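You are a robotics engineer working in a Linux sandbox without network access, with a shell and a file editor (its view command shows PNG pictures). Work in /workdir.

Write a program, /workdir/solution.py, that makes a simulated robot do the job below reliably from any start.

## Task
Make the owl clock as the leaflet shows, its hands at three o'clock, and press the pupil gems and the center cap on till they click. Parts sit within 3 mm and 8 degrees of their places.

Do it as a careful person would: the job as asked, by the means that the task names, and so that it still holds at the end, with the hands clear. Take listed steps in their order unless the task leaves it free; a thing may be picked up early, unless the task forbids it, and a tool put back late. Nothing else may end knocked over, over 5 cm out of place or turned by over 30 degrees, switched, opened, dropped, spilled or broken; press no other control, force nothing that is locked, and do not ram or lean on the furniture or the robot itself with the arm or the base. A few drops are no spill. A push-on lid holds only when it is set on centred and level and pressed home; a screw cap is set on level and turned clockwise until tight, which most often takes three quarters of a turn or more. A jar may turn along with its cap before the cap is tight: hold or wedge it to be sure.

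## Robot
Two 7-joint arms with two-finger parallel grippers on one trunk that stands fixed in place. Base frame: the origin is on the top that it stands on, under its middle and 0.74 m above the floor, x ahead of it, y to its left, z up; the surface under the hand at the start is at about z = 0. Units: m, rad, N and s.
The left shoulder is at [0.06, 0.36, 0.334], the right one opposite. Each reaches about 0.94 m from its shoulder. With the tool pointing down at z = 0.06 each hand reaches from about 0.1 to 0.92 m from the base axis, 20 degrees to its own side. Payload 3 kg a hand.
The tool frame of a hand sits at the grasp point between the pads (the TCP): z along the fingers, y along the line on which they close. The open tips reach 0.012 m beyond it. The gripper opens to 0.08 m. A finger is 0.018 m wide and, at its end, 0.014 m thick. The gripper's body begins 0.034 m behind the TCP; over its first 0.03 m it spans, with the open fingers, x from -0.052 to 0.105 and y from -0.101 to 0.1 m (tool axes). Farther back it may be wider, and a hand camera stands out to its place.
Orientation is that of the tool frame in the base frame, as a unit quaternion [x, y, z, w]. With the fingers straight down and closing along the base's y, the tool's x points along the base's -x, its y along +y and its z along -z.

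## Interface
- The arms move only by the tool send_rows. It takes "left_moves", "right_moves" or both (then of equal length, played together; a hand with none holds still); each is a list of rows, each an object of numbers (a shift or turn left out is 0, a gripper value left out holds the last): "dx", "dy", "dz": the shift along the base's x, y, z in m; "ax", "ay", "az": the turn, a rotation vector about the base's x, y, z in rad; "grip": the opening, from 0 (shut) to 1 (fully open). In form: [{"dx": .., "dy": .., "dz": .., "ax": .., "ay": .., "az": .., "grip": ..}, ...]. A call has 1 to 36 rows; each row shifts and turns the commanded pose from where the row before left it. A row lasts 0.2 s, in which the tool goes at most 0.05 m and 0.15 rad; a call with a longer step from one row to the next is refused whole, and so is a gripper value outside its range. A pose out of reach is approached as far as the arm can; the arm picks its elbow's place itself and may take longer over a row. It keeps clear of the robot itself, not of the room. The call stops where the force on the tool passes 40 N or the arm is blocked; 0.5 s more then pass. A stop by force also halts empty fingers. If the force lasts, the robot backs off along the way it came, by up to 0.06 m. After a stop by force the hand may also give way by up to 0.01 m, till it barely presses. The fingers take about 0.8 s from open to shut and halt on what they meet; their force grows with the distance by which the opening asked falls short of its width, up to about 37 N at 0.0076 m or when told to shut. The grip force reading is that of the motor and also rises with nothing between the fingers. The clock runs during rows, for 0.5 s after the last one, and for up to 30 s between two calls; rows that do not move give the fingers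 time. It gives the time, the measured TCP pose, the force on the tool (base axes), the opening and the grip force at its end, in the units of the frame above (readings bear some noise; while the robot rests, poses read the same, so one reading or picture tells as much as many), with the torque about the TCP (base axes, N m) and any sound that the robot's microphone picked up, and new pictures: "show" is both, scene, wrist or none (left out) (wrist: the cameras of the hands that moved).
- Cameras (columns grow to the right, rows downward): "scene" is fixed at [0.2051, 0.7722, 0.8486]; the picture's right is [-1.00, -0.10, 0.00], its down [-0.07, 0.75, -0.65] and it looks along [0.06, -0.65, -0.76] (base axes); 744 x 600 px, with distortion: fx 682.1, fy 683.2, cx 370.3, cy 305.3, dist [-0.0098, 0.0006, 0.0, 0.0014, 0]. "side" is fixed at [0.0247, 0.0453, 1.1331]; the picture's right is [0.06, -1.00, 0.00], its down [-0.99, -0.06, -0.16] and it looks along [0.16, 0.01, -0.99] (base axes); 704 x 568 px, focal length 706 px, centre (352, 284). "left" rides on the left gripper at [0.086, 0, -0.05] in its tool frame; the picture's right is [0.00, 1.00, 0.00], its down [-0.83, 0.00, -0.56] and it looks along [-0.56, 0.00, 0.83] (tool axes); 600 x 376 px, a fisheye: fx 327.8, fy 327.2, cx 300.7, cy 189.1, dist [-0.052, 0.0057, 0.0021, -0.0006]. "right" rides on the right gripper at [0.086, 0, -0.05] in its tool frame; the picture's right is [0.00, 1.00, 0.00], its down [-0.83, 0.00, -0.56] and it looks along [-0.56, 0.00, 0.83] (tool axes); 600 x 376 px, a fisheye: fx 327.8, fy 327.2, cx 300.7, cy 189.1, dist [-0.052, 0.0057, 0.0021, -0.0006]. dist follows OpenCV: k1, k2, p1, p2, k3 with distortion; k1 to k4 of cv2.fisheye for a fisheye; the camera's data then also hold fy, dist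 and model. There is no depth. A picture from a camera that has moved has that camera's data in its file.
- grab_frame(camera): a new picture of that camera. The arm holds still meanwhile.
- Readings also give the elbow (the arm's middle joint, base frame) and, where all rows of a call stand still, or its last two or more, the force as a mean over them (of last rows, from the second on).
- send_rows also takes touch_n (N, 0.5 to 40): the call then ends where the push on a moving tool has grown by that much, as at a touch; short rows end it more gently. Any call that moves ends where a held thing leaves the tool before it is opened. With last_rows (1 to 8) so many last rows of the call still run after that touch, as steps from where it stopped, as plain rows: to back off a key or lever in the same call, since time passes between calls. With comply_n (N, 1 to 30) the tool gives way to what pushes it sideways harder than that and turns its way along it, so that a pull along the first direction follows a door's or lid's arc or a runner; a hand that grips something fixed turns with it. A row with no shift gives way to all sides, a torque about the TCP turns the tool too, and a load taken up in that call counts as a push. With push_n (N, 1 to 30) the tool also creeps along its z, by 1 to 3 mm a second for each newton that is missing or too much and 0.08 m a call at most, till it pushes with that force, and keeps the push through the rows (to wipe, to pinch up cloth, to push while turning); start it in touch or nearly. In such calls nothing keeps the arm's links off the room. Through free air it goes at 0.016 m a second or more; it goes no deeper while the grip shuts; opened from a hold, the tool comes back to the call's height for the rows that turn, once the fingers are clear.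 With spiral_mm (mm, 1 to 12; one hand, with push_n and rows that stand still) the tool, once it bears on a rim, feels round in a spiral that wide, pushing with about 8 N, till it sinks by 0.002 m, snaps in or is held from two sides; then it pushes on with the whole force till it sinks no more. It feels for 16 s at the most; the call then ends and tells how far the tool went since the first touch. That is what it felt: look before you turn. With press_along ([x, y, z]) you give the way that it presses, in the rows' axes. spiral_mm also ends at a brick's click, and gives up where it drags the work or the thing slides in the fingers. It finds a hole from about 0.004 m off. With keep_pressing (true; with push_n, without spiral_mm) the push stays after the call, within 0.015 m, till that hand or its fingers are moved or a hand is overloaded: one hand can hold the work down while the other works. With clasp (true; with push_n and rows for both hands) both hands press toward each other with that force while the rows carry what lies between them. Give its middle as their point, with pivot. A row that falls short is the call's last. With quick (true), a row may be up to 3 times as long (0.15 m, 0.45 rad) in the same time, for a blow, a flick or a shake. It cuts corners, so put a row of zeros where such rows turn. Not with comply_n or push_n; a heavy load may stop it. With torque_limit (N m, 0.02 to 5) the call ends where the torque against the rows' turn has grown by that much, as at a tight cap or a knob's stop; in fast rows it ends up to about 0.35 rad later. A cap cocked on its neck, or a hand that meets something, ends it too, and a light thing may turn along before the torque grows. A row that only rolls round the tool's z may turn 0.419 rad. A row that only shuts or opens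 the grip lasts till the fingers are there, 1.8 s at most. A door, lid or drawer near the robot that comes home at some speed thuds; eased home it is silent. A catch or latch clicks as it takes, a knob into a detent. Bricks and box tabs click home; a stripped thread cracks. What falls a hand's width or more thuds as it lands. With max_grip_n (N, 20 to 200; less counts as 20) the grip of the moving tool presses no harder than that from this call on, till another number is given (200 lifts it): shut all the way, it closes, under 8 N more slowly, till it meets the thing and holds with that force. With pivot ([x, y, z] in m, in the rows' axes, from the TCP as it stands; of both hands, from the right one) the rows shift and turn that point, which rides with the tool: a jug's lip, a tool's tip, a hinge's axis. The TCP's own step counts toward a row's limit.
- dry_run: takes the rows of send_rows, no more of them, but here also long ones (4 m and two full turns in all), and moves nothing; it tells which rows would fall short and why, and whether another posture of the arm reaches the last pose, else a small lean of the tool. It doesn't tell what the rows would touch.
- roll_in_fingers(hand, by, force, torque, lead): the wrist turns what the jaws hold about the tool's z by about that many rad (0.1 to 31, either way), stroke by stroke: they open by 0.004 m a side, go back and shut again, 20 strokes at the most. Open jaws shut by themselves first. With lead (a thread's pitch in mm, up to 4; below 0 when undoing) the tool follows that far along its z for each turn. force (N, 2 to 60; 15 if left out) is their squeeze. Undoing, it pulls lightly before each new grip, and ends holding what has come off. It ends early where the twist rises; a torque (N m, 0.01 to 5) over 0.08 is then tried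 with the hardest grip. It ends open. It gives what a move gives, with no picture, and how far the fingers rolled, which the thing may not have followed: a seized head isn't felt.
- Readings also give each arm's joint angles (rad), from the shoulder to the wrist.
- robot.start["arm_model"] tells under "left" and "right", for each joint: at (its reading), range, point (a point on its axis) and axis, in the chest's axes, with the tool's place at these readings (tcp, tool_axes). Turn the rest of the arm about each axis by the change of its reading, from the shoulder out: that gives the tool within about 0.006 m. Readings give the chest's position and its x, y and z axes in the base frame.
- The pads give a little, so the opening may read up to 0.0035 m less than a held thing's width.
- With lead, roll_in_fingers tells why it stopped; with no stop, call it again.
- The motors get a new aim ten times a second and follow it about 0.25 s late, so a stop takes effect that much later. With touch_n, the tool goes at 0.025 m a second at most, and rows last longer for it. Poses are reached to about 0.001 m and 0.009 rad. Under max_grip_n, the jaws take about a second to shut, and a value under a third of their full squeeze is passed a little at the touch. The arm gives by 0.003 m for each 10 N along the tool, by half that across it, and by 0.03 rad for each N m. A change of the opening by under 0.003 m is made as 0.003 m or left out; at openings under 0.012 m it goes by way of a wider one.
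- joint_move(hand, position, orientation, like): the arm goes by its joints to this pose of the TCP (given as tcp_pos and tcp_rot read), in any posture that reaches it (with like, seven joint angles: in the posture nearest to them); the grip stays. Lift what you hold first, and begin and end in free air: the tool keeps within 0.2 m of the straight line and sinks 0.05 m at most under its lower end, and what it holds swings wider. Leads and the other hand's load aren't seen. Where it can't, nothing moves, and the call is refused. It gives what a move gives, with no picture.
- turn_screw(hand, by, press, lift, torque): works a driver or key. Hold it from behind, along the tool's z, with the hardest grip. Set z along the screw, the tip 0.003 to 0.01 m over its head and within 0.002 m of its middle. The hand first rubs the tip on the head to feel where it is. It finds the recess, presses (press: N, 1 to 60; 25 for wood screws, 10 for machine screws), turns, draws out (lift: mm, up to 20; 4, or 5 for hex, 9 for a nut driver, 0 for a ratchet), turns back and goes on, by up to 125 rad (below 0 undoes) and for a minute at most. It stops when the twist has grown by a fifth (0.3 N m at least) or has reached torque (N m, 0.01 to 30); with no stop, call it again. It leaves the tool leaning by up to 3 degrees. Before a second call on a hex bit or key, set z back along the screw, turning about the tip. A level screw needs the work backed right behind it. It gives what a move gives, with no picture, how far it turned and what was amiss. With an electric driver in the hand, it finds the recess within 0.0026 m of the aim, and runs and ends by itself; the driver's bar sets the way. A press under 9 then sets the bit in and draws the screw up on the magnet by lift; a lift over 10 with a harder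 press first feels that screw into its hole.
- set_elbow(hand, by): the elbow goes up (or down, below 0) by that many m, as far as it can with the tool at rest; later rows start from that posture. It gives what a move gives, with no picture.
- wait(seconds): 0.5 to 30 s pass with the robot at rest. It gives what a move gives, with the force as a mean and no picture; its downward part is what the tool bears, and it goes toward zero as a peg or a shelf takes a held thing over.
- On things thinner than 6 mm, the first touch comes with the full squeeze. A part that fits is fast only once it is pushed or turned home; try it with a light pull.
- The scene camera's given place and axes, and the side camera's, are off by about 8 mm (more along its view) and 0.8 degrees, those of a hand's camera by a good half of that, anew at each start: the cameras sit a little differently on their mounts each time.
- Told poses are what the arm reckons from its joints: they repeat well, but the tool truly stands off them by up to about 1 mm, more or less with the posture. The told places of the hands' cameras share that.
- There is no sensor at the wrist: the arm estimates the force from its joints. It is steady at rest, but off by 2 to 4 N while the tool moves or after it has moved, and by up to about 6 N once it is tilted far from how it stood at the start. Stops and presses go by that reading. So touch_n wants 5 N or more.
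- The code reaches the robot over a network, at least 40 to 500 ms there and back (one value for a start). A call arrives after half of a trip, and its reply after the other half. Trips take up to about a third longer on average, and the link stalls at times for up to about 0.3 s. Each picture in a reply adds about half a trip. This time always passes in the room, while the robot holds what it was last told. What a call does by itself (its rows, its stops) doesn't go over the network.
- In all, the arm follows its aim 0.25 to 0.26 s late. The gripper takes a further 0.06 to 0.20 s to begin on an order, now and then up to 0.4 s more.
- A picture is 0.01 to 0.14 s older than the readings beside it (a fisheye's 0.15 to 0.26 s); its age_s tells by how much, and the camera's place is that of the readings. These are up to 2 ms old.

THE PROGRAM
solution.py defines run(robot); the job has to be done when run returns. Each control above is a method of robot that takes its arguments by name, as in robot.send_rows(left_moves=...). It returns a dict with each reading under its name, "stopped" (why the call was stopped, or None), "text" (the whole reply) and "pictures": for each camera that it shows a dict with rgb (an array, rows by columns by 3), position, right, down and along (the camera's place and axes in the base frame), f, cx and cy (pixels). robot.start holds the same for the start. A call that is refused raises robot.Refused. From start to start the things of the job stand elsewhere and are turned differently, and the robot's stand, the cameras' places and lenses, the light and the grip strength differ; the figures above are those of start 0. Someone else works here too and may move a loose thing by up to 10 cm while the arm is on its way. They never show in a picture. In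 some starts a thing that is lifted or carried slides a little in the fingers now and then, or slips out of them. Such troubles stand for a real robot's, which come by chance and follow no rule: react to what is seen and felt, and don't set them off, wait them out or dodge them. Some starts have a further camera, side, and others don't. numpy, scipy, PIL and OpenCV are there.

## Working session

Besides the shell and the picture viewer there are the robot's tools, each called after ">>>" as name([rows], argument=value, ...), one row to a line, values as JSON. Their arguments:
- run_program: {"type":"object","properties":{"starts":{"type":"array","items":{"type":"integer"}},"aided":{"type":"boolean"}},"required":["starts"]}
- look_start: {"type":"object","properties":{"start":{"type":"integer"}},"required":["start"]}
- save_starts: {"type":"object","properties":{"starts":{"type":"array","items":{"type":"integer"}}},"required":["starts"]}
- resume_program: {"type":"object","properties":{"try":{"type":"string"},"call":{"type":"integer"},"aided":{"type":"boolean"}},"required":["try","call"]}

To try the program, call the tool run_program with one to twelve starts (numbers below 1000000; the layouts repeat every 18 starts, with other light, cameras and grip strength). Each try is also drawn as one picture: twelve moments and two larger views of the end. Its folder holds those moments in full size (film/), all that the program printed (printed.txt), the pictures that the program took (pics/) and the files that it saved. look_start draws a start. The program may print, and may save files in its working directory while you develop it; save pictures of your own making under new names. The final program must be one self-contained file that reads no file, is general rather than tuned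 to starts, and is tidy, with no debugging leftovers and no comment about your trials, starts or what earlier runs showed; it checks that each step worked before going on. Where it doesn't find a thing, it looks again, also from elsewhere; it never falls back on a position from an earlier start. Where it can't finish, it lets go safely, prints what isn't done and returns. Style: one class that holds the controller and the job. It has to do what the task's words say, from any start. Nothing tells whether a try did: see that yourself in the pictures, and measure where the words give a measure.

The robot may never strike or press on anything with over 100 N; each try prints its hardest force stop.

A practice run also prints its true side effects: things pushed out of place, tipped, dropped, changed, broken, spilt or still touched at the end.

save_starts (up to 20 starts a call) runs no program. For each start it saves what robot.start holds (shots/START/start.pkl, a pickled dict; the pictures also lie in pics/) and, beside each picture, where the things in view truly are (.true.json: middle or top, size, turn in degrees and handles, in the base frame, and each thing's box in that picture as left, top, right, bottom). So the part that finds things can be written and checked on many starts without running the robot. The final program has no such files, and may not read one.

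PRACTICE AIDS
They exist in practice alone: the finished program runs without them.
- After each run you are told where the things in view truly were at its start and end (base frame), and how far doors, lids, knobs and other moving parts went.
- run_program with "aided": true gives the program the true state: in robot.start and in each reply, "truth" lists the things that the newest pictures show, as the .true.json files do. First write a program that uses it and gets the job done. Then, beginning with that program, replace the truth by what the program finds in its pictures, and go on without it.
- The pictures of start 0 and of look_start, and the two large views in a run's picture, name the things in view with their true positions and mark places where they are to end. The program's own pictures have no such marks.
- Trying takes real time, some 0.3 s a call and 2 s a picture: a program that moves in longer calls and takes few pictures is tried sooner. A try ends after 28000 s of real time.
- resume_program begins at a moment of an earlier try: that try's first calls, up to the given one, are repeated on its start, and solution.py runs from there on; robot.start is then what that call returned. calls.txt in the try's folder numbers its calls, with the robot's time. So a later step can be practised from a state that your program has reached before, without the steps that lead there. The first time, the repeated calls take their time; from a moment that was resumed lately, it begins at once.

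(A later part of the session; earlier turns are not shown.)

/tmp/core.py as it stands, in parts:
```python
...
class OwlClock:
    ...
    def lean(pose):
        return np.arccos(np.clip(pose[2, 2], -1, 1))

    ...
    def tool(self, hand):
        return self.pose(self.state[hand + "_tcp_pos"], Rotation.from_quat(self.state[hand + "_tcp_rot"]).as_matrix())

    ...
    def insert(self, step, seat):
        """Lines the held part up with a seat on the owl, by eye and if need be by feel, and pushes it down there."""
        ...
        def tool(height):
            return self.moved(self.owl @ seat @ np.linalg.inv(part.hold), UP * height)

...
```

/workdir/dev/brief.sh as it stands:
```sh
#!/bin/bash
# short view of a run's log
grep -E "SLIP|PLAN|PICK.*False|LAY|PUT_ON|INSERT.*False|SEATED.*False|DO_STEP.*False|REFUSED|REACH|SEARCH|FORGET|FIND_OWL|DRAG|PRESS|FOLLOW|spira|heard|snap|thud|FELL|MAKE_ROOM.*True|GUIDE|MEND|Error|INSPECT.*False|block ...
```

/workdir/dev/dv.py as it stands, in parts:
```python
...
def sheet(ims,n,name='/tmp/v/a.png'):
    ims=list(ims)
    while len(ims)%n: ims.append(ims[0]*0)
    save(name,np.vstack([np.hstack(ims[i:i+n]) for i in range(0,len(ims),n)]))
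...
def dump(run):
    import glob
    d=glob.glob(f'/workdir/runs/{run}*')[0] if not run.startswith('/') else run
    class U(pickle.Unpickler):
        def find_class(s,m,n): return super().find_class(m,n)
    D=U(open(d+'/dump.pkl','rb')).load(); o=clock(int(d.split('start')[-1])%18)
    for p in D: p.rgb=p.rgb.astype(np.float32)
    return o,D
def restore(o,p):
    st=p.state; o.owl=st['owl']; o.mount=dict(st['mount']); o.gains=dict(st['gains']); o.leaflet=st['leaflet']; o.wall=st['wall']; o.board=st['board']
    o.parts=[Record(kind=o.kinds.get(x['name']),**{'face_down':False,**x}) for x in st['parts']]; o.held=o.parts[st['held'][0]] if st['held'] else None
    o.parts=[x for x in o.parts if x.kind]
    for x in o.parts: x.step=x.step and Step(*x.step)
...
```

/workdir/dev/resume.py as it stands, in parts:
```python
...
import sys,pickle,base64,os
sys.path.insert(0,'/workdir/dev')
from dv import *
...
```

>>> run_program(starts=[212,213,214,215,216,217,221,222,225,231,233,235])

```text
start 212: the program ran to its end; ended at 917 s after 658 calls; force stops 0; side effects: none; picture: runs/056_start212/film.png
truly, at the start (base frame, m): owl clock body middle [0.325, 0.08, 0.036], turned -90.0 degrees; owl wing middle [0.418, 0.35, 0.014], turned -46.0 degrees; yellow eye disc middle [0.394, -0.128, 0.014], turned -59.0 degrees; owl foot middle [0.157, 0.069, 0.01], turned 102.0 degrees; owl wing middle [0.311, -0.249, 0.014], turned 151.0 degrees; teal eye disc middle [0.44, 0.226, 0.014], turned 10.0 degrees; owl foot middle [0.156, 0.206, 0.01], turned -77.0 degrees; owl beak middle [0.319, -0.071, 0.014], turned -70.0 degrees; hour hand middle [0.257, -0.056, 0.014], turned -104.0 degrees; minute hand middle [0.104, -0.054, 0.005], turned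 65.0 degrees; pupil gem middle [0.287, 0.217, 0.016], turned 31.0 degrees; pupil gem middle [0.31, 0.28, 0.016], turned -90.0 degrees; center cap middle [0.32, -0.125, 0.016], turned -90.0 degrees; owl clock leaflet middle [0.595, 0.08, 0.133], turned -90.0 degrees; beige project board middle [0.325, 0.08, 0.005], turned -90.0 degrees
truly, at the end (base frame, m): owl clock body middle [0.325, 0.08, 0.036], turned -90.0 degrees; owl wing middle [0.301, 0.156, 0.039], turned -93.0 degrees; yellow eye disc middle [0.4, 0.113, 0.039], turned -17.0 degrees; owl foot middle [0.214, 0.111, 0.039], turned -90.0 degrees; owl wing middle [0.3, 0.005, 0.039], turned -88.0 degrees; teal eye disc middle [0.399, 0.045, 0.039], turned -41.0 degrees; owl foot middle [0.213, 0.051, 0.039], turned -90.0 degrees; owl beak middle [0.362, 0.079, 0.039], turned -90.0 degrees; hour hand middle [0.29, 0.069, 0.04], turned 179.0 degrees; minute hand middle [0.308, 0.08, 0.049], turned -90.0 degrees; pupil gem middle [0.399, 0.113, 0.05], turned -23.0 degrees; pupil gem middle [0.399, 0.045, 0.05], turned -10.0 degrees; center cap middle [0.29, 0.08, 0.061], turned -45.0 degrees
The owl clock is made.

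start 213: the program ran to its end; ended at 984 s after 653 calls; force stops 0; side effects: none; picture: runs/056_start213/film.png
truly, at the start (base frame, m): owl clock body middle [0.325, 0.08, 0.036], turned -90.0 degrees; owl wing middle [0.42, 0.359, 0.014], turned -17.0 degrees; yellow eye disc middle [0.442, -0.082, 0.014], turned -137.0 degrees; owl foot middle [0.253, 0.346, 0.014], turned -94.0 degrees; owl wing middle [0.402, -0.236, 0.014], turned 37.0 degrees; teal eye disc middle [0.373, 0.219, 0.014], turned -72.0 degrees; owl foot middle [0.047, 0.22, 0.005], turned 69.0 degrees; owl beak middle [0.357, -0.064, 0.014], turned -115.0 degrees; hour hand middle [0.236, -0.07, 0.014], turned -90.0 degrees; minute hand middle [0.167, -0.1, 0.014], turned 134.0 degrees; pupil gem middle [0.284, 0.23, 0.016], turned 180.0 degrees; pupil gem middle [0.31, 0.28, 0.016], turned -90.0 degrees; center cap middle [0.32, -0.125, 0.016], turned -90.0 degrees; owl clock leaflet middle [0.603, 0.07, 0.133], turned -90.0 degrees; beige project board middle [0.325, 0.08, 0.005], turned -90.0 degrees
truly, at the end (base frame, m): owl clock body middle [0.326, 0.079, 0.036], turned -90.0 degrees; owl wing middle [0.302, 0.155, 0.039], turned -92.0 degrees; yellow eye disc middle [0.401, 0.113, 0.039], turned -165.0 degrees; owl foot middle [0.215, 0.109, 0.039], turned -91.0 degrees; owl wing middle [0.301, 0.004, 0.039], turned -88.0 degrees; teal eye disc middle [0.401, 0.045, 0.039], turned -173.0 degrees; owl foot middle [0.214, 0.049, 0.039], turned -90.0 degrees; owl beak middle [0.363, 0.079, 0.039], turned -90.0 degrees; hour hand middle [0.291, 0.069, 0.04], turned 180.0 degrees; minute hand middle [0.308, 0.08, 0.049], turned -90.0 degrees; pupil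 gem middle [0.4, 0.113, 0.05], turned 111.0 degrees; pupil gem middle [0.4, 0.045, 0.05], turned -18.0 degrees; center cap middle [0.291, 0.08, 0.061], turned -22.0 degrees
The owl clock is made.

start 214: the program ran to its end; ended at 919 s after 637 calls; force stops 0; side effects: none; picture: runs/056_start214/film.png
truly, at the start (base frame, m): owl clock body middle [0.325, -0.07, 0.036], turned -90.0 degrees; owl wing middle [0.315, 0.242, 0.014], turned -119.0 degrees; yellow eye disc middle [0.4, -0.245, 0.014], turned -90.0 degrees; owl foot middle [0.253, 0.096, 0.014], turned -118.0 degrees; owl wing middle [0.416, -0.326, 0.014], turned -85.0 degrees; teal eye disc middle [0.383, 0.134, 0.014], turned -12.0 degrees; owl foot middle [0.182, 0.235, 0.014], turned -5.0 degrees; owl beak middle [0.343, -0.216, 0.014], turned -93.0 degrees; hour hand middle [0.264, -0.213, 0.014], turned 0.0 degrees; minute hand middle [0.21, -0.322, 0.014], turned -48.0 degrees; pupil gem middle [0.31, 0.075, 0.016], turned -90.0 degrees; pupil gem middle [0.295, 0.113, 0.016], turned 1.0 degrees; center cap middle [0.32, -0.275, 0.016], turned -90.0 degrees; owl clock leaflet middle [0.595, -0.07, 0.133], turned -90.0 degrees; beige project board middle [0.325, -0.07, 0.005], turned -90.0 degrees
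truly, at the end (base frame, m): owl clock body middle [0.325, -0.072, 0.036], turned -90.0 degrees; owl wing middle [0.3, 0.004, 0.039], turned -92.0 degrees; yellow eye disc middle [0.399, -0.038, 0.039], turned -25.0 degrees; owl foot middle [0.213, -0.041, 0.039], turned -90.0 degrees; owl wing middle [0.3, -0.147, 0.039], turned -88.0 degrees; teal eye disc middle [0.399, -0.106, 0.039], turned -47.0 degrees; owl foot middle [0.214, -0.102, 0.039], turned -90.0 degrees; owl beak middle [0.361, -0.072, 0.039], turned -90.0 degrees; hour hand middle [0.29, -0.082, 0.04], turned 179.0 degrees; minute hand middle [0.307, -0.072, 0.049], turned -91.0 degrees; pupil gem middle [0.399, -0.038, 0.05], turned -27.0 degrees; pupil gem middle [0.399, -0.106, 0.05], turned -68.0 degrees; center cap middle [0.29, -0.072, 0.061], turned 129.0 degrees
The owl clock is made.

start 215: the program ran to its end; ended at 798 s after 631 calls; force stops 0; side effects: none; picture: runs/056_start215/film.png
truly, at the start (base frame, m): owl clock body middle [0.325, 0.08, 0.036], turned -90.0 degrees; owl wing middle [0.359, 0.411, 0.013], turned 13.0 degrees; yellow eye disc middle [0.431, -0.114, 0.014], turned -14.0 degrees; owl foot middle [0.082, 0.186, 0.005], turned 98.0 degrees; owl wing middle [0.384, -0.218, 0.014], turned -62.0 degrees; teal eye disc middle [0.4, 0.255, 0.014], turned -90.0 degrees; owl foot middle [0.251, 0.33, 0.014], turned -52.0 degrees; owl beak middle [0.319, -0.071, 0.014], turned -70.0 degrees; hour hand middle [0.229, -0.076, 0.014], turned -21.0 degrees; minute hand middle [0.279, -0.269, 0.006], turned 170.0 degrees; pupil gem middle [0.31, 0.225, 0.016], turned -90.0 degrees; pupil gem middle [0.31, 0.28, 0.016], turned -90.0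 degrees; center cap middle [0.32, -0.125, 0.016], turned -90.0 degrees; owl clock leaflet middle [0.595, 0.08, 0.133], turned -90.0 degrees; beige project board middle [0.325, 0.08, 0.005], turned -90.0 degrees
truly, at the end (base frame, m): owl clock body middle [0.323, 0.081, 0.036], turned -90.0 degrees; owl wing middle [0.3, 0.156, 0.039], turned -93.0 degrees; yellow eye disc middle [0.398, 0.114, 0.039], turned -58.0 degrees; owl foot middle [0.212, 0.112, 0.039], turned -91.0 degrees; owl wing middle [0.298, 0.006, 0.039], turned -88.0 degrees; teal eye disc middle [0.398, 0.046, 0.039], turned 170.0 degrees; owl foot middle [0.212, 0.052, 0.039], turned -90.0 degrees; owl beak middle [0.36, 0.081, 0.039], turned -90.0 degrees; hour hand middle [0.288, 0.071, 0.04], turned 180.0 degrees; minute hand middle [0.306, 0.081, 0.049], turned -91.0 degrees; pupil gem middle [0.398, 0.114, 0.05], turned -159.0 degrees; pupil gem middle [0.398, 0.047, 0.05], turned -22.0 degrees; center cap middle [0.289, 0.081, 0.061], turned -22.0 degrees
The owl clock is made.

start 216: the program ran to its end; ended at 1016 s after 640 calls; force stops 0; side effects: none; picture: runs/056_start216/film.png
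truly, at the start (base frame, m): owl clock body middle [0.325, 0.08, 0.036], turned -90.0 degrees; owl wing middle [0.368, 0.422, 0.01], turned 105.0 degrees; yellow eye disc middle [0.408, -0.059, 0.014], turned -165.0 degrees; owl foot middle [0.124, -0.021, 0.005], turned 88.0 degrees; owl wing middle [0.456, -0.223, 0.014], turned -15.0 degrees; teal eye disc middle [0.428, 0.293, 0.014], turned -19.0 degrees; owl foot middle [0.132, 0.124, 0.005], turned 154.0 degrees; owl beak middle [0.319, -0.071, 0.014], turned -70.0 degrees; hour hand middle [0.199, -0.051, 0.014], turned -7.0 degrees; minute hand middle [0.223, -0.159, 0.014], turned 8.0 degrees; pupil gem middle [0.31, 0.225, 0.016], turned -90.0 degrees; pupil gem middle [0.289, 0.262, 0.016], turned -166.0 degrees; center cap middle [0.372, -0.124, 0.016], turned 48.0 degrees; owl clock leaflet middle [0.595, 0.08, 0.133], turned -90.0 degrees; beige project board middle [0.325, 0.08, 0.005], turned -90.0 degrees
truly, at the end (base frame, m): owl clock body middle [0.324, 0.077, 0.036], turned -88.0 degrees; owl wing middle [0.297, 0.152, 0.039], turned -90.0 degrees; yellow eye disc middle [0.397, 0.114, 0.039], turned -122.0 degrees; owl foot middle [0.212, 0.104, 0.039], turned -88.0 degrees; owl wing middle [0.302, 0.002, 0.039], turned -86.0 degrees; teal eye disc middle [0.399, 0.046, 0.039], turned -96.0 degrees; owl foot middle [0.214, 0.044, 0.039], turned -88.0 degrees; owl beak middle [0.36, 0.079, 0.039], turned -88.0 degrees; hour hand middle [0.289, 0.066, 0.04], turned -179.0 degrees; minute hand middle [0.307, 0.076, 0.049], turned -89.0 degrees; pupil gem middle [0.397, 0.114, 0.05], turned -156.0 degrees; pupil gem middle [0.399, 0.046, 0.05], turned -73.0 degrees; center cap middle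 [0.289, 0.076, 0.061], turned 89.0 degrees
The owl clock is made.

start 217: the program ran to its end; ended at 1061 s after 631 calls; force stops 0; side effects: none; picture: runs/056_start217/film.png
truly, at the start (base frame, m): owl clock body middle [0.325, -0.02, 0.036], turned -90.0 degrees; owl wing middle [0.297, 0.234, 0.014], turned 104.0 degrees; yellow eye disc middle [0.4, -0.195, 0.014], turned -90.0 degrees; owl foot middle [0.127, 0.018, 0.005], turned 95.0 degrees; owl wing middle [0.379, -0.282, 0.014], turned -105.0 degrees; teal eye disc middle [0.4, 0.155, 0.014], turned -90.0 degrees; owl foot middle [0.188, 0.272, 0.014], turned -166.0 degrees; owl beak middle [0.319, -0.171, 0.014], turned -70.0 degrees; hour hand middle [0.153, -0.195, 0.006], turned 85.0 degrees; minute hand middle [0.254, -0.289, 0.014], turned -172.0 degrees; pupil gem middle [0.31, 0.125, 0.016], turned -90.0 degrees; pupil gem middle [0.273, 0.148, 0.016], turned 120.0 degrees; center cap middle [0.348, -0.212, 0.016], turned -173.0 degrees; owl clock leaflet middle [0.595, -0.02, 0.133], turned -90.0 degrees; beige project board middle [0.325, -0.02, 0.005], turned -90.0 degrees
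truly, at the end (base frame, m): owl clock body middle [0.327, -0.018, 0.036], turned -90.0 degrees; owl wing middle [0.303, 0.058, 0.039], turned -92.0 degrees; yellow eye disc middle [0.402, 0.016, 0.039], turned -39.0 degrees; owl foot middle [0.216, 0.013, 0.039], turned -90.0 degrees; owl wing middle [0.302, -0.093, 0.039], turned -88.0 degrees; teal eye disc middle [0.401, -0.052, 0.039], turned -108.0 degrees; owl foot middle [0.215, -0.047, 0.039], turned -90.0 degrees; owl beak middle [0.364, -0.018, 0.039], turned -90.0 degrees; hour hand middle [0.293, -0.029, 0.04], turned 179.0 degrees; minute hand middle [0.311, -0.018, 0.049], turned -91.0 degrees; pupil gem middle [0.402, 0.016, 0.05], turned -173.0 degrees; pupil gem middle [0.401, -0.052, 0.05], turned 35.0 degrees; center cap middle [0.293, -0.018, 0.061], turned -110.0 degrees
The owl clock is made.

start 221: the program ran to its end; ended at 1009 s after 685 calls; force stops 0; side effects: none; picture: runs/056_start221/film.png
truly, at the start (base frame, m): owl clock body middle [0.325, 0.08, 0.036], turned -90.0 degrees; owl wing middle [0.439, 0.335, 0.014], turned 89.0 degrees; yellow eye disc middle [0.429, -0.072, 0.014], turned 125.0 degrees; owl foot middle [0.035, 0.223, 0.005], turned -54.0 degrees; owl wing middle [0.377, -0.233, 0.014], turned -157.0 degrees; teal eye disc middle [0.424, 0.256, 0.014], turned -7.0 degrees; owl foot middle [0.138, 0.24, 0.005], turned -41.0 degrees; owl beak middle [0.362, -0.115, 0.014], turned 178.0 degrees; hour hand middle [0.178, -0.049, 0.014], turned 102.0 degrees; minute hand middle [0.153, -0.135, 0.01], turned 50.0 degrees; pupil gem middle [0.31, 0.225, 0.016], turned -90.0 degrees; pupil gem middle [0.272, 0.269, 0.016], turned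 77.0 degrees; center cap middle [0.32, -0.125, 0.016], turned -90.0 degrees; owl clock leaflet middle [0.596, 0.064, 0.133], turned -90.0 degrees; beige project board middle [0.325, 0.08, 0.005], turned -90.0 degrees
truly, at the end (base frame, m): owl clock body middle [0.322, 0.08, 0.036], turned -90.0 degrees; owl wing middle [0.298, 0.157, 0.039], turned -92.0 degrees; yellow eye disc middle [0.396, 0.114, 0.039], turned 77.0 degrees; owl foot middle [0.21, 0.051, 0.039], turned -90.0 degrees; owl wing middle [0.297, 0.006, 0.039], turned -88.0 degrees; teal eye disc middle [0.396, 0.046, 0.039], turned -104.0 degrees; owl foot middle [0.211, 0.112, 0.039], turned -90.0 degrees; owl beak middle [0.359, 0.081, 0.039], turned -90.0 degrees; hour hand middle [0.288, 0.07, 0.04], turned -180.0 degrees; minute hand middle [0.305, 0.081, 0.049], turned -90.0 degrees; pupil gem middle [0.397, 0.114, 0.05], turned -159.0 degrees; pupil gem middle [0.396, 0.046, 0.05], turned 157.0 degrees; center cap middle [0.288, 0.081, 0.061], turned -34.0 degrees
The owl clock is made.

start 222: the program ran to its end; ended at 939 s after 689 calls; force stops 0; side effects: none; picture: runs/056_start222/film.png
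truly, at the start (base frame, m): owl clock body middle [0.325, -0.02, 0.036], turned -90.0 degrees; owl wing middle [0.337, 0.29, 0.014], turned 0.0 degrees; yellow eye disc middle [0.435, -0.222, 0.014], turned -13.0 degrees; owl foot middle [0.246, 0.315, 0.012], turned -162.0 degrees; owl wing middle [0.416, -0.35, 0.014], turned -26.0 degrees; teal eye disc middle [0.405, 0.186, 0.014], turned 83.0 degrees; owl foot middle [0.174, 0.247, 0.014], turned 30.0 degrees; owl beak middle [0.319, -0.17, 0.014], turned -70.0 degrees; hour hand middle [0.127, -0.138, 0.005], turned -124.0 degrees; minute hand middle [0.08, -0.247, 0.005], turned 117.0 degrees; pupil gem middle [0.305, 0.099, 0.016], turned -19.0 degrees; pupil gem middle [0.274, 0.159, 0.016], turned 126.0 degrees; center cap middle [0.336, -0.233, 0.016], turned -49.0 degrees; owl clock leaflet middle [0.595, -0.02, 0.133], turned -90.0 degrees; beige project board middle [0.325, -0.02, 0.005], turned -90.0 degrees
truly, at the end (base frame, m): owl clock body middle [0.325, -0.022, 0.036], turned -92.0 degrees; owl wing middle [0.302, 0.055, 0.039], turned -94.0 degrees; yellow eye disc middle [0.401, 0.01, 0.039], turned 14.0 degrees; owl foot middle [0.213, -0.048, 0.039], turned -91.0 degrees; owl wing middle [0.298, -0.096, 0.039], turned -90.0 degrees; teal eye disc middle [0.399, -0.058, 0.039], turned 119.0 degrees; owl foot middle [0.215, 0.012, 0.039], turned -92.0 degrees; owl beak middle [0.362, -0.023, 0.039], turned -91.0 degrees; hour hand middle [0.29, -0.031, 0.04], turned 176.0 degrees; minute hand middle [0.308, -0.02, 0.049], turned -91.0 degrees; pupil gem middle [0.401, 0.01, 0.05], turned 62.0 degrees; pupil gem middle [0.398, -0.058, 0.05], turned 36.0 degrees; center cap middle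 [0.291, -0.021, 0.061], turned 21.0 degrees
The owl clock is made.

start 225: the program ran to its end; ended at 1092 s after 659 calls; force stops 0; side effects: none; picture: runs/056_start225/film.png
truly, at the start (base frame, m): owl clock body middle [0.325, 0.08, 0.036], turned -90.0 degrees; owl wing middle [0.424, 0.394, 0.014], turned -29.0 degrees; yellow eye disc middle [0.394, -0.074, 0.014], turned 6.0 degrees; owl foot middle [0.262, 0.204, 0.014], turned 14.0 degrees; owl wing middle [0.417, -0.181, 0.014], turned -6.0 degrees; teal eye disc middle [0.39, 0.217, 0.014], turned -166.0 degrees; owl foot middle [0.137, 0.205, 0.005], turned 138.0 degrees; owl beak middle [0.319, -0.071, 0.014], turned -70.0 degrees; hour hand middle [0.164, -0.053, 0.014], turned 105.0 degrees; minute hand middle [0.077, -0.094, 0.005], turned 40.0 degrees; pupil gem middle [0.31, 0.225, 0.016], turned -90.0 degrees; pupil gem middle [0.303, 0.304, 0.016], turned 38.0 degrees; center cap middle [0.32, -0.125, 0.016], turned -90.0 degrees; owl clock leaflet middle [0.6, 0.077, 0.133], turned -91.0 degrees
truly, at the end (base frame, m): owl clock body middle [0.328, 0.083, 0.036], turned -89.0 degrees; owl wing middle [0.301, 0.158, 0.039], turned -91.0 degrees; yellow eye disc middle [0.401, 0.119, 0.039], turned 47.0 degrees; owl foot middle [0.216, 0.111, 0.039], turned -89.0 degrees; owl wing middle [0.305, 0.007, 0.039], turned -87.0 degrees; teal eye disc middle [0.403, 0.051, 0.039], turned 60.0 degrees; owl foot middle [0.217, 0.051, 0.039], turned -89.0 degrees; owl beak middle [0.364, 0.084, 0.039], turned -89.0 degrees; hour hand middle [0.293, 0.071, 0.04], turned -178.0 degrees; minute hand middle [0.31, 0.083, 0.049], turned -88.0 degrees; pupil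 gem middle [0.401, 0.119, 0.05], turned -156.0 degrees; pupil gem middle [0.403, 0.051, 0.05], turned 126.0 degrees; center cap middle [0.293, 0.082, 0.061], turned -20.0 degrees
The owl clock is made.

start 231: the program ran to its end; ended at 1099 s after 662 calls; force stops 0; side effects: none; picture: runs/056_start231/film.png
truly, at the start (base frame, m): owl clock body middle [0.325, 0.08, 0.036], turned -90.0 degrees; owl wing middle [0.42, 0.359, 0.014], turned -17.0 degrees; yellow eye disc middle [0.442, -0.082, 0.014], turned -137.0 degrees; owl foot middle [0.253, 0.346, 0.014], turned -94.0 degrees; owl wing middle [0.402, -0.236, 0.014], turned 37.0 degrees; teal eye disc middle [0.373, 0.219, 0.014], turned -72.0 degrees; owl foot middle [0.047, 0.22, 0.005], turned 69.0 degrees; owl beak middle [0.357, -0.064, 0.014], turned -115.0 degrees; hour hand middle [0.236, -0.07, 0.014], turned -90.0 degrees; minute hand middle [0.167, -0.1, 0.014], turned 134.0 degrees; pupil gem middle [0.284, 0.23, 0.016], turned 180.0 degrees; pupil gem middle [0.31, 0.28, 0.016], turned -90.0 degrees; center cap middle [0.32, -0.125, 0.016], turned -90.0 degrees; owl clock leaflet middle [0.603, 0.07, 0.133], turned -90.0 degrees; beige project board middle [0.325, 0.08, 0.005], turned -90.0 degrees
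truly, at the end (base frame, m): owl clock body middle [0.327, 0.078, 0.036], turned -91.0 degrees; owl wing middle [0.305, 0.154, 0.039], turned -93.0 degrees; yellow eye disc middle [0.403, 0.111, 0.039], turned -166.0 degrees; owl foot middle [0.217, 0.111, 0.039], turned -92.0 degrees; owl wing middle [0.301, 0.004, 0.039], turned -89.0 degrees; teal eye disc middle [0.401, 0.043, 0.039], turned -150.0 degrees; owl foot middle [0.216, 0.052, 0.039], turned -91.0 degrees; owl beak middle [0.364, 0.077, 0.039], turned -91.0 degrees; hour hand middle [0.293, 0.068, 0.04], turned 178.0 degrees; minute hand middle [0.31, 0.078, 0.049], turned -91.0 degrees; pupil gem middle [0.403, 0.11, 0.05], turned 110.0 degrees; pupil gem middle [0.401, 0.042, 0.05], turned -23.0 degrees; center cap middle [0.293, 0.079, 0.061], turned -114.0 degrees
The owl clock is made.

start 233: the program ran to its end; ended at 88 s after 66 calls; force stops 0; side effects: none; picture: runs/056_start233/film.png
truly, at the start (base frame, m): owl clock body middle [0.325, 0.08, 0.036], turned -90.0 degrees; owl wing middle [0.359, 0.411, 0.013], turned 13.0 degrees; yellow eye disc middle [0.431, -0.114, 0.014], turned -14.0 degrees; owl foot middle [0.082, 0.186, 0.005], turned 98.0 degrees; owl wing middle [0.384, -0.218, 0.014], turned -62.0 degrees; teal eye disc middle [0.4, 0.255, 0.014], turned -90.0 degrees; owl foot middle [0.251, 0.33, 0.014], turned -52.0 degrees; owl beak middle [0.319, -0.07, 0.014], turned -70.0 degrees; hour hand middle [0.229, -0.076, 0.014], turned -21.0 degrees; minute hand middle [0.279, -0.269, 0.006], turned 170.0 degrees; pupil gem middle [0.31, 0.225, 0.016], turned -90.0 degrees; pupil gem middle [0.31, 0.28, 0.016], turned -90.0 degrees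; center cap middle [0.32, -0.125, 0.016], turned -90.0 degrees; owl clock leaflet middle [0.595, 0.08, 0.133], turned -90.0 degrees; beige project board middle [0.325, 0.08, 0.005], turned -90.0 degrees
truly, at the end (base frame, m): owl clock body middle [0.325, 0.08, 0.036], turned -90.0 degrees; owl wing middle [0.359, 0.411, 0.013], turned 13.0 degrees; yellow eye disc middle [0.431, -0.114, 0.014], turned -14.0 degrees; owl foot middle [0.082, 0.186, 0.005], turned 98.0 degrees; owl wing middle [0.384, -0.218, 0.014], turned -62.0 degrees; teal eye disc middle [0.4, 0.255, 0.014], turned -90.0 degrees; owl foot middle [0.251, 0.33, 0.014], turned -52.0 degrees; owl beak middle [0.319, -0.07, 0.014], turned -70.0 degrees; hour hand middle [0.229, -0.076, 0.014], turned -21.0 degrees; minute hand middle [0.279, -0.269, 0.006], turned 170.0 degrees; pupil gem middle [0.31, 0.225, 0.016], turned -90.0 degrees; pupil gem middle [0.31, 0.28, 0.016], turned -90.0 degrees; center cap middle [0.32, -0.125, 0.016], turned -90.0 degrees
Not done: wing, wing, foot, foot, beak, yellow eye, teal eye, gem, gem, hour hand, minute hand, cap

start 235: the program ran to its end; ended at 1632 s after 1006 calls; force stops 0; side effects: none; picture: runs/056_start235/film.png
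truly, at the start (base frame, m): owl clock body middle [0.325, -0.02, 0.036], turned -90.0 degrees; owl wing middle [0.297, 0.234, 0.014], turned 104.0 degrees; yellow eye disc middle [0.4, -0.195, 0.014], turned -90.0 degrees; owl foot middle [0.127, 0.018, 0.005], turned 95.0 degrees; owl wing middle [0.379, -0.282, 0.014], turned -105.0 degrees; teal eye disc middle [0.4, 0.155, 0.014], turned -90.0 degrees; owl foot middle [0.188, 0.272, 0.014], turned -166.0 degrees; owl beak middle [0.319, -0.17, 0.014], turned -70.0 degrees; hour hand middle [0.153, -0.195, 0.006], turned 85.0 degrees; minute hand middle [0.254, -0.289, 0.014], turned -172.0 degrees; pupil gem middle [0.31, 0.125, 0.016], turned -90.0 degrees; pupil gem middle [0.273, 0.148, 0.016], turned 120.0 degrees; center cap middle [0.348, -0.212, 0.016], turned -173.0 degrees; owl clock leaflet middle [0.595, -0.02, 0.133], turned -90.0 degrees
truly, at the end (base frame, m): owl clock body middle [0.324, -0.02, 0.036], turned -90.0 degrees; owl wing middle [0.296, 0.197, 0.014], turned 70.0 degrees; yellow eye disc middle [0.4, -0.195, 0.014], turned -90.0 degrees; owl foot middle [0.127, 0.018, 0.005], turned 95.0 degrees; owl wing middle [0.3, 0.055, 0.039], turned -92.0 degrees; teal eye disc middle [0.4, 0.155, 0.014], turned -90.0 degrees; owl foot middle [0.188, 0.272, 0.014], turned -166.0 degrees; owl beak middle [0.319, -0.17, 0.014], turned -70.0 degrees; hour hand middle [0.153, -0.195, 0.006], turned 85.0 degrees; minute hand middle [0.252, -0.288, 0.014], turned -168.0 degrees; pupil gem middle [0.31, 0.125, 0.016], turned -90.0 degrees; pupil gem middle [0.262, 0.108, 0.016], turned 134.0 degrees; center cap middle [0.348, -0.212, 0.016], turned -173.0 degrees
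Not done: wing, foot, foot, beak, yellow eye, teal eye, gem, gem, hour hand, minute hand, cap
```

```bash
cd /workdir; sed 's/  */ /g' runs/056_start233/log.txt | cut -c1-130 | head -48; echo ------; dev/brief.sh runs/056_start235 140 | head -40
```

```text
 7 #4 fit spot_owl owl [0] s0.93 n512 [ 1.5 2.7 -13.8] [0.1 0.2 0.2]
 7 #4 FIND_OWL .. -> pic0
 7 #4 fit survey pale [0] s0.55 n48 [-0.1 -0.2 -0. ] [0. 0.1 0.1]
 11 #7 fit spot_owl owl [1] s0.92 n705 [ -0.9 2.1 -15. ] [0.1 0.1 0.2]
 15 #10 fit spot_owl owl [2] s0.88 n678 [ 1.4 -7.4 -15.5] [ 0.1 -0.3 0.2]
 20 #13 fit spot_owl owl [3] s0.18 n141 [-4. 9.4 -8.7] [ 0.2 -0.8 -0.2]
 23 #16 fit spot_owl owl [4] s0.30 n244 [ -7.3 13.7 -11.9] [-0.3 -0.5 0. ]
 27 #19 fit spot_owl owl [5] s0.89 n481 [ -6.2 1.6 -14. ] [-0.1 -0.2 0.1]
 27 #19 FIND_OWL .. -> pic5
 31 #22 fit spot_owl owl [6] s0.89 n686 [ 2.4 -1.4 -15.1] [ 0.1 -0.2 0.2]
 36 #25 fit spot_owl owl [7] s0.08 n64 [ 0.1 -1.5 -2. ] [ 0. -0.1 -1.4]
 38 #28 fit spot_owl owl [8] s0.09 n69 [ 0.1 -1.5 -1.9] [-0. -0.1 -1.6]
 41 #31 fit spot_owl owl [9] s0.10 n77 [ 2.2 -1. -2.3] [-0.1 -0.1 -2.8]
 45 #34 fit spot_owl owl [10] s0.93 n506 [ 1.4 -0.3 -14.3] [0.1 0.2 0.2]
 45 #34 FIND_OWL .. -> pic10
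 48 #37 fit spot_owl owl [11] s0.91 n701 [ -0.7 2. -14.8] [0.1 0.1 0.3]
 52 #40 fit spot_owl owl [12] s0.86 n667 [ -1.5 -7.6 -15.1] [ 0.1 -0.3 0.2]
 58 #43 fit spot_owl owl [13] s0.18 n138 [-4.4 9.8 -9.4] [ 0.1 -0.7 0.2]
 60 #46 fit spot_owl owl [14] s0.29 n232 [ -7.4 13.9 -11.9] [-0.3 -0.4 -0. ]
 64 #49 fit spot_owl owl [15] s0.88 n476 [ -6.4 1.5 -14.2] [-0.1 -0.2 0.2]
 64 #49 FIND_OWL .. -> pic15
 69 #52 fit spot_owl owl [16] s0.89 n689 [ 2.6 -1.2 -14.9] [ 0.1 -0.2 0.2]
 73 #55 fit spot_owl owl [17] s0.08 n56 [-0.7 -0.8 0.8] [ 0. -0.1 -2. ]
 76 #58 fit spot_owl owl [18] s0.08 n56 [-0.5 -1. 0.5] [ 0. -0.1 -1.9]
 79 #61 fit spot_owl owl [19] s0.06 n46 [1.7 0.2 0. ] [ 0. -0. -2.6]
 83 #64 fit spot_owl owl [20] s0.91 n503 [ 1.3 -0.3 -13.8] [0.1 0.2 0.2]
 83 #64 FIND_OWL .. -> pic20
 83 #64 CALIBRATE left -> False
 83 #64 mount [0. 0. 0. 0. 0. 0.]
 83 #64 SURVEY -> False
 83 #64 [] [-0.1 0.3]
 83 #64 UNSEATED -> ..
 83 #64 MEND -> ..
------
 7 #4 FIND_OWL .. -> pic0
 94 #51 PLAN wing[295. 232.3 8.7] h-166 l0 -> way(right True tot0.1 g0.0 w33 at[287. 230. 23.] z[0.0, 0.0, -1.0] yaw-166)
 117 #68 REPLY joint_move stopped (right hand): the held thing left the tool; the commanded pose is now the measured 
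 120 #68 REACH way(right tot0.0 g0.0 w0 at[314. 54. 48.] z[-0.0, 0.0, -1.0] yaw-2) -> False
 120 #68 PUT_ON wing -> False
 125 #72 LAY wing -> None
 133 #78 PLAN wing[280.7 162.5 8.6] h169 l0 FACEDOWN -> way(right False tot1.1 g1.0 w30 at[253. 168. 23.] z[0.0, 0.0, -1.0] yaw169)
 164 #99 FOLLOW_HOLD pic25 -> True
 179 #109 LAY wing -> None
 192 #116 PLAN wing[ 210.8 -170. 8.8] h-45 l0 FACEDOWN -> way(left False tot3.5 g3.2 w30 at[ 233. -192. 27.] z[-0.51, 0.5, -0.7] yaw-45)
 234 #139 REPLY joint_move stopped (left hand): the held thing left the tool; the commanded pose is now the measured 
 236 #139 REACH way(left tot7.6 g5.7 w0 at[317. 259. 93.] z[-0.0, -0.95, -0.32] yaw-90) -> False
 241 #143 LAY wing -> None
 257 #152 PLAN wing[402.7 22.5 49.5] h-18 l90 TILTED -> None
 268 #158 FORGET gem[271.5 147.5 9. ] h-22 l0 -> None
 268 #158 PLAN wing[402.7 22.3 49.5] h-19 l90 TILTED -> None
 306 #177 FORGET wing[402.7 22.3 49.5] h-19 l90 TILTED -> None
 306 #177 INSPECT wing[402.7 22.3 49.5] h-19 l90 TILTED -> False
 318 #183 PLAN wing[ 383.9 -284.2 8.8] h-16 l0 -> way(left True tot0.1 g0.0 w33 at[ 392. -286. 23.] z[0.0, 0.0, -1.0] yaw-16)
 369 #218 PUT_ON wing -> True
 377 #224 FORGET foot[121.8 17.6 -0.2] h-175 l0 -> None
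 377 #224 FORGET minute hand[ 252.8 -271.5 9. ] h-82 l0 -> None
 381 #227 FORGET minute hand[ 253.4 -271.4 9.1] h-82 l0 -> None
 386 #230 FORGET foot[187.1 267.9 8.9] h-76 l0 -> None
 386 #230 SEARCH wing -> None
 411 #242 PLAN wing[409.4 29.2 49.2] h-19 l90 TILTED -> way(right False tot3.5 g3.2 w9 at[409. 25. 61.] z[0.61, -0.21, -0.76] yaw161)
 438 #261 FOLLOW_HOLD pic62 -> True
 452 #271 LAY wing -> None
 482 #287 PLAN wing[ 316. -294.1 23.4] h-9 l90 TILTED -> way(left False tot1.6 g1.5 w9 at[ 317. -290. 31.] z[-0.29, 0.04, -0.96] yaw-9)
 518 #310 FOLLOW_HOLD pic71 -> True
 532 #320 LAY wing -> None
 545 #327 PLAN wing[303. 238.7 24.3] h18 l90 TILTED -> way(right False tot1.1 g1.0 w9 at[304. 235. 31.] z[0.0, -0.01, -1.0] yaw18)
 581 #348 REFUSED joint_move it found no way there; nothing moved 
 586 #352 FOLLOW_HOLD pic79 -> True
 600 #362 LAY wing -> None
 610 #369 PLAN wing[293.3 220.5 24.7] h-12 l90 TILTED -> way(right False tot1.1 g1.0 w9 at[292. 216. 32.] z[0.0, 0.0, -1.0] yaw-12)
 642 #388 FOLLOW_HOLD pic87 -> True
 656 #398 LAY wing -> None
 667 #405 PLAN wing[292.4 220.4 24.4] h-12 l90 TILTED -> way(right False tot1.1 g1.0 w9 at[292. 216. 31.] z[0.0, 0.0, -1.0] yaw-12)
 709 #431 LAY wing -> None
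```

```bash
cd /workdir; dev/brief.sh runs/056_start235 120 | sed -n 41,200p | grep -E "PLAN" | cut -c1-110; sed 's/  */ /g' runs/056_start235/log.txt | awk '$1>=640 && $1<=657' | cut -c1-130; python3 - <<'EOF'
import sys; sys.path.insert(0,'/workdir/dev')
from dv import *
o,D=dump('056_start235'); ims=[]
for k in (85,86,87,88,89,90):
    p=D[k]; im=cv2.resize((255*(p.rgb/255)**0.7).astype(np.uint8),(450,282),interpolation=cv2.INTER_AREA); cv2.putText(im,f'{k} {p.by}',(5,18),0,0.6,(255,255,0),2); ims.append(im)
    if p.by=='lay': restore(o,p); X=p.tool@o.held.hold; print(k,'tool z',p.tool[:3,2],'y',p.tool[:3,1],'lean',np.degrees(o.lean(X)),o.held.face_down,'hold',o.held.hold[:3,3]*1e3,o.held.hold[:3,2])
os.system('rm -f /tmp/v/a.png'); sheet(ims,3)
EOF
```

```text
 719 #438 PLAN wing[300.7 221.4 24.4] h-25 l90 TILTED -> way(right False tot1.1 g1.0 w9 at[299. 217. 31.] z[0.
 775 #474 PLAN wing[299.7 221.4 24.7] h-27 l90 TILTED -> way(right False tot1.1 g1.0 w9 at[298. 217. 32.] z[0.
 831 #510 PLAN wing[300.1 221. 24.4] h-26 l90 TILTED -> way(right False tot1.1 g1.0 w9 at[298. 217. 31.] z[0.0
 900 #550 PLAN wing[ 325.2 -287.3 25. ] h-4 l91 TILTED -> way(left False tot1.6 g1.5 w9 at[ 325. -292. 32.] z[
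 960 #587 PLAN wing[ 333.5 -296.5 24.3] h3 l90 TILTED -> way(left False tot1.5 g1.5 w9 at[ 334. -292. 32.] z[-
1017 #623 PLAN wing[305.8 242. 24.1] h11 l90 TILTED -> way(right False tot1.1 g1.0 w9 at[307. 238. 31.] z[-0.0
1090 #668 PLAN wing[291.2 211.2 24.5] h-8 l90 TILTED -> way(right False tot1.1 g1.0 w9 at[292. 216. 31.] z[0.0
1150 #707 PLAN wing[298.8 239.4 24.4] h38 l90 TILTED -> way(right False tot1.1 g1.0 w9 at[302. 236. 31.] z[-0.
1205 #744 PLAN wing[293.4 220.9 24.3] h-9 l90 TILTED -> way(right False tot1.1 g1.0 w9 at[293. 216. 31.] z[0.0
1277 #787 PLAN wing[ 326.4 -298. 24.9] h-4 l90 TILTED -> way(left False tot1.6 g1.5 w9 at[ 327. -294. 32.] z[-
1340 #824 PLAN wing[298.9 237.2 24.3] h39 l90 TILTED -> way(right False tot1.1 g1.0 w9 at[302. 234. 31.] z[0.0
1406 #865 PLAN wing[300.7 221.5 24.7] h-26 l90 TILTED -> way(right False tot1.1 g1.0 w9 at[299. 217. 32.] z[0.
1462 #901 PLAN wing[299.5 221.3 23.9] h-26 l90 TILTED -> way(right False tot1.1 g1.0 w9 at[298. 217. 31.] z[-0
1517 #937 PLAN wing[301.1 221.7 24.4] h-25 l90 TILTED -> way(right False tot1.1 g1.0 w9 at[299. 218. 31.] z[0.
1576 #974 PLAN wing[291.4 200.6 8.8] h-28 l0 FACEDOWN -> way(right False tot3.5 g3.3 w29 at[281. 206. 26.] z[-
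 642 #388 fit follow_hold purple [87] s0.97 n67 [ 0.6 0.2 -1.5] [0.1 0.3 0.1]
 642 #388 FOLLOW_HOLD pic87 -> True
 645 #391 fit follow_hold purple [88] s0.97 n68 [-0.2 0.1 0.4] [ 0.1 1.1 -0. ]
 650 #393 send r True touch=12 z49.3 [-0.2 0.2 0.6] [ 0.2 -0. 0.1] F[ 0.8 -1.6 1.4] w8.8
 650 #394 REPLY send_rows stopped in row 5 (right hand): the force on the tool changed by as much as was asked; the 
 652 #394 send r False touch=6 z40.2 [0.4 1.1 3.5] [ 0.1 -0.3 -0.1] F[ 0.3 -2.8 1.3] w8.6
 654 #396 send r True grip z40.1 [-0.4 -1.2 -0.1] [ 0. 0.1 -0. ] F[ 1. -2. 0.5] w19.6
 656 #398 send r True grip z88.8 [-0.9 -0.8 -0.4] [ 0. 0.1 -0. ] F[-0.2 -2.3 0.1] w0.0
 656 #398 WIPE_OFF right -> None
 656 #398 LAY wing -> None
87 tool z [-0.3  -0.34 -0.89] y [ 0.34  0.83 -0.43] lean 60.54708123989284 False hold [-0.68  3.13  6.4 ] [ 0.03 -1.   -0.06]
88 tool z [-0.48 -0.38 -0.79] y [-0.    0.9  -0.43] lean 60.45497036542896 False hold [-0.09  3.31  4.89] [ 0.03 -1.   -0.06]
```

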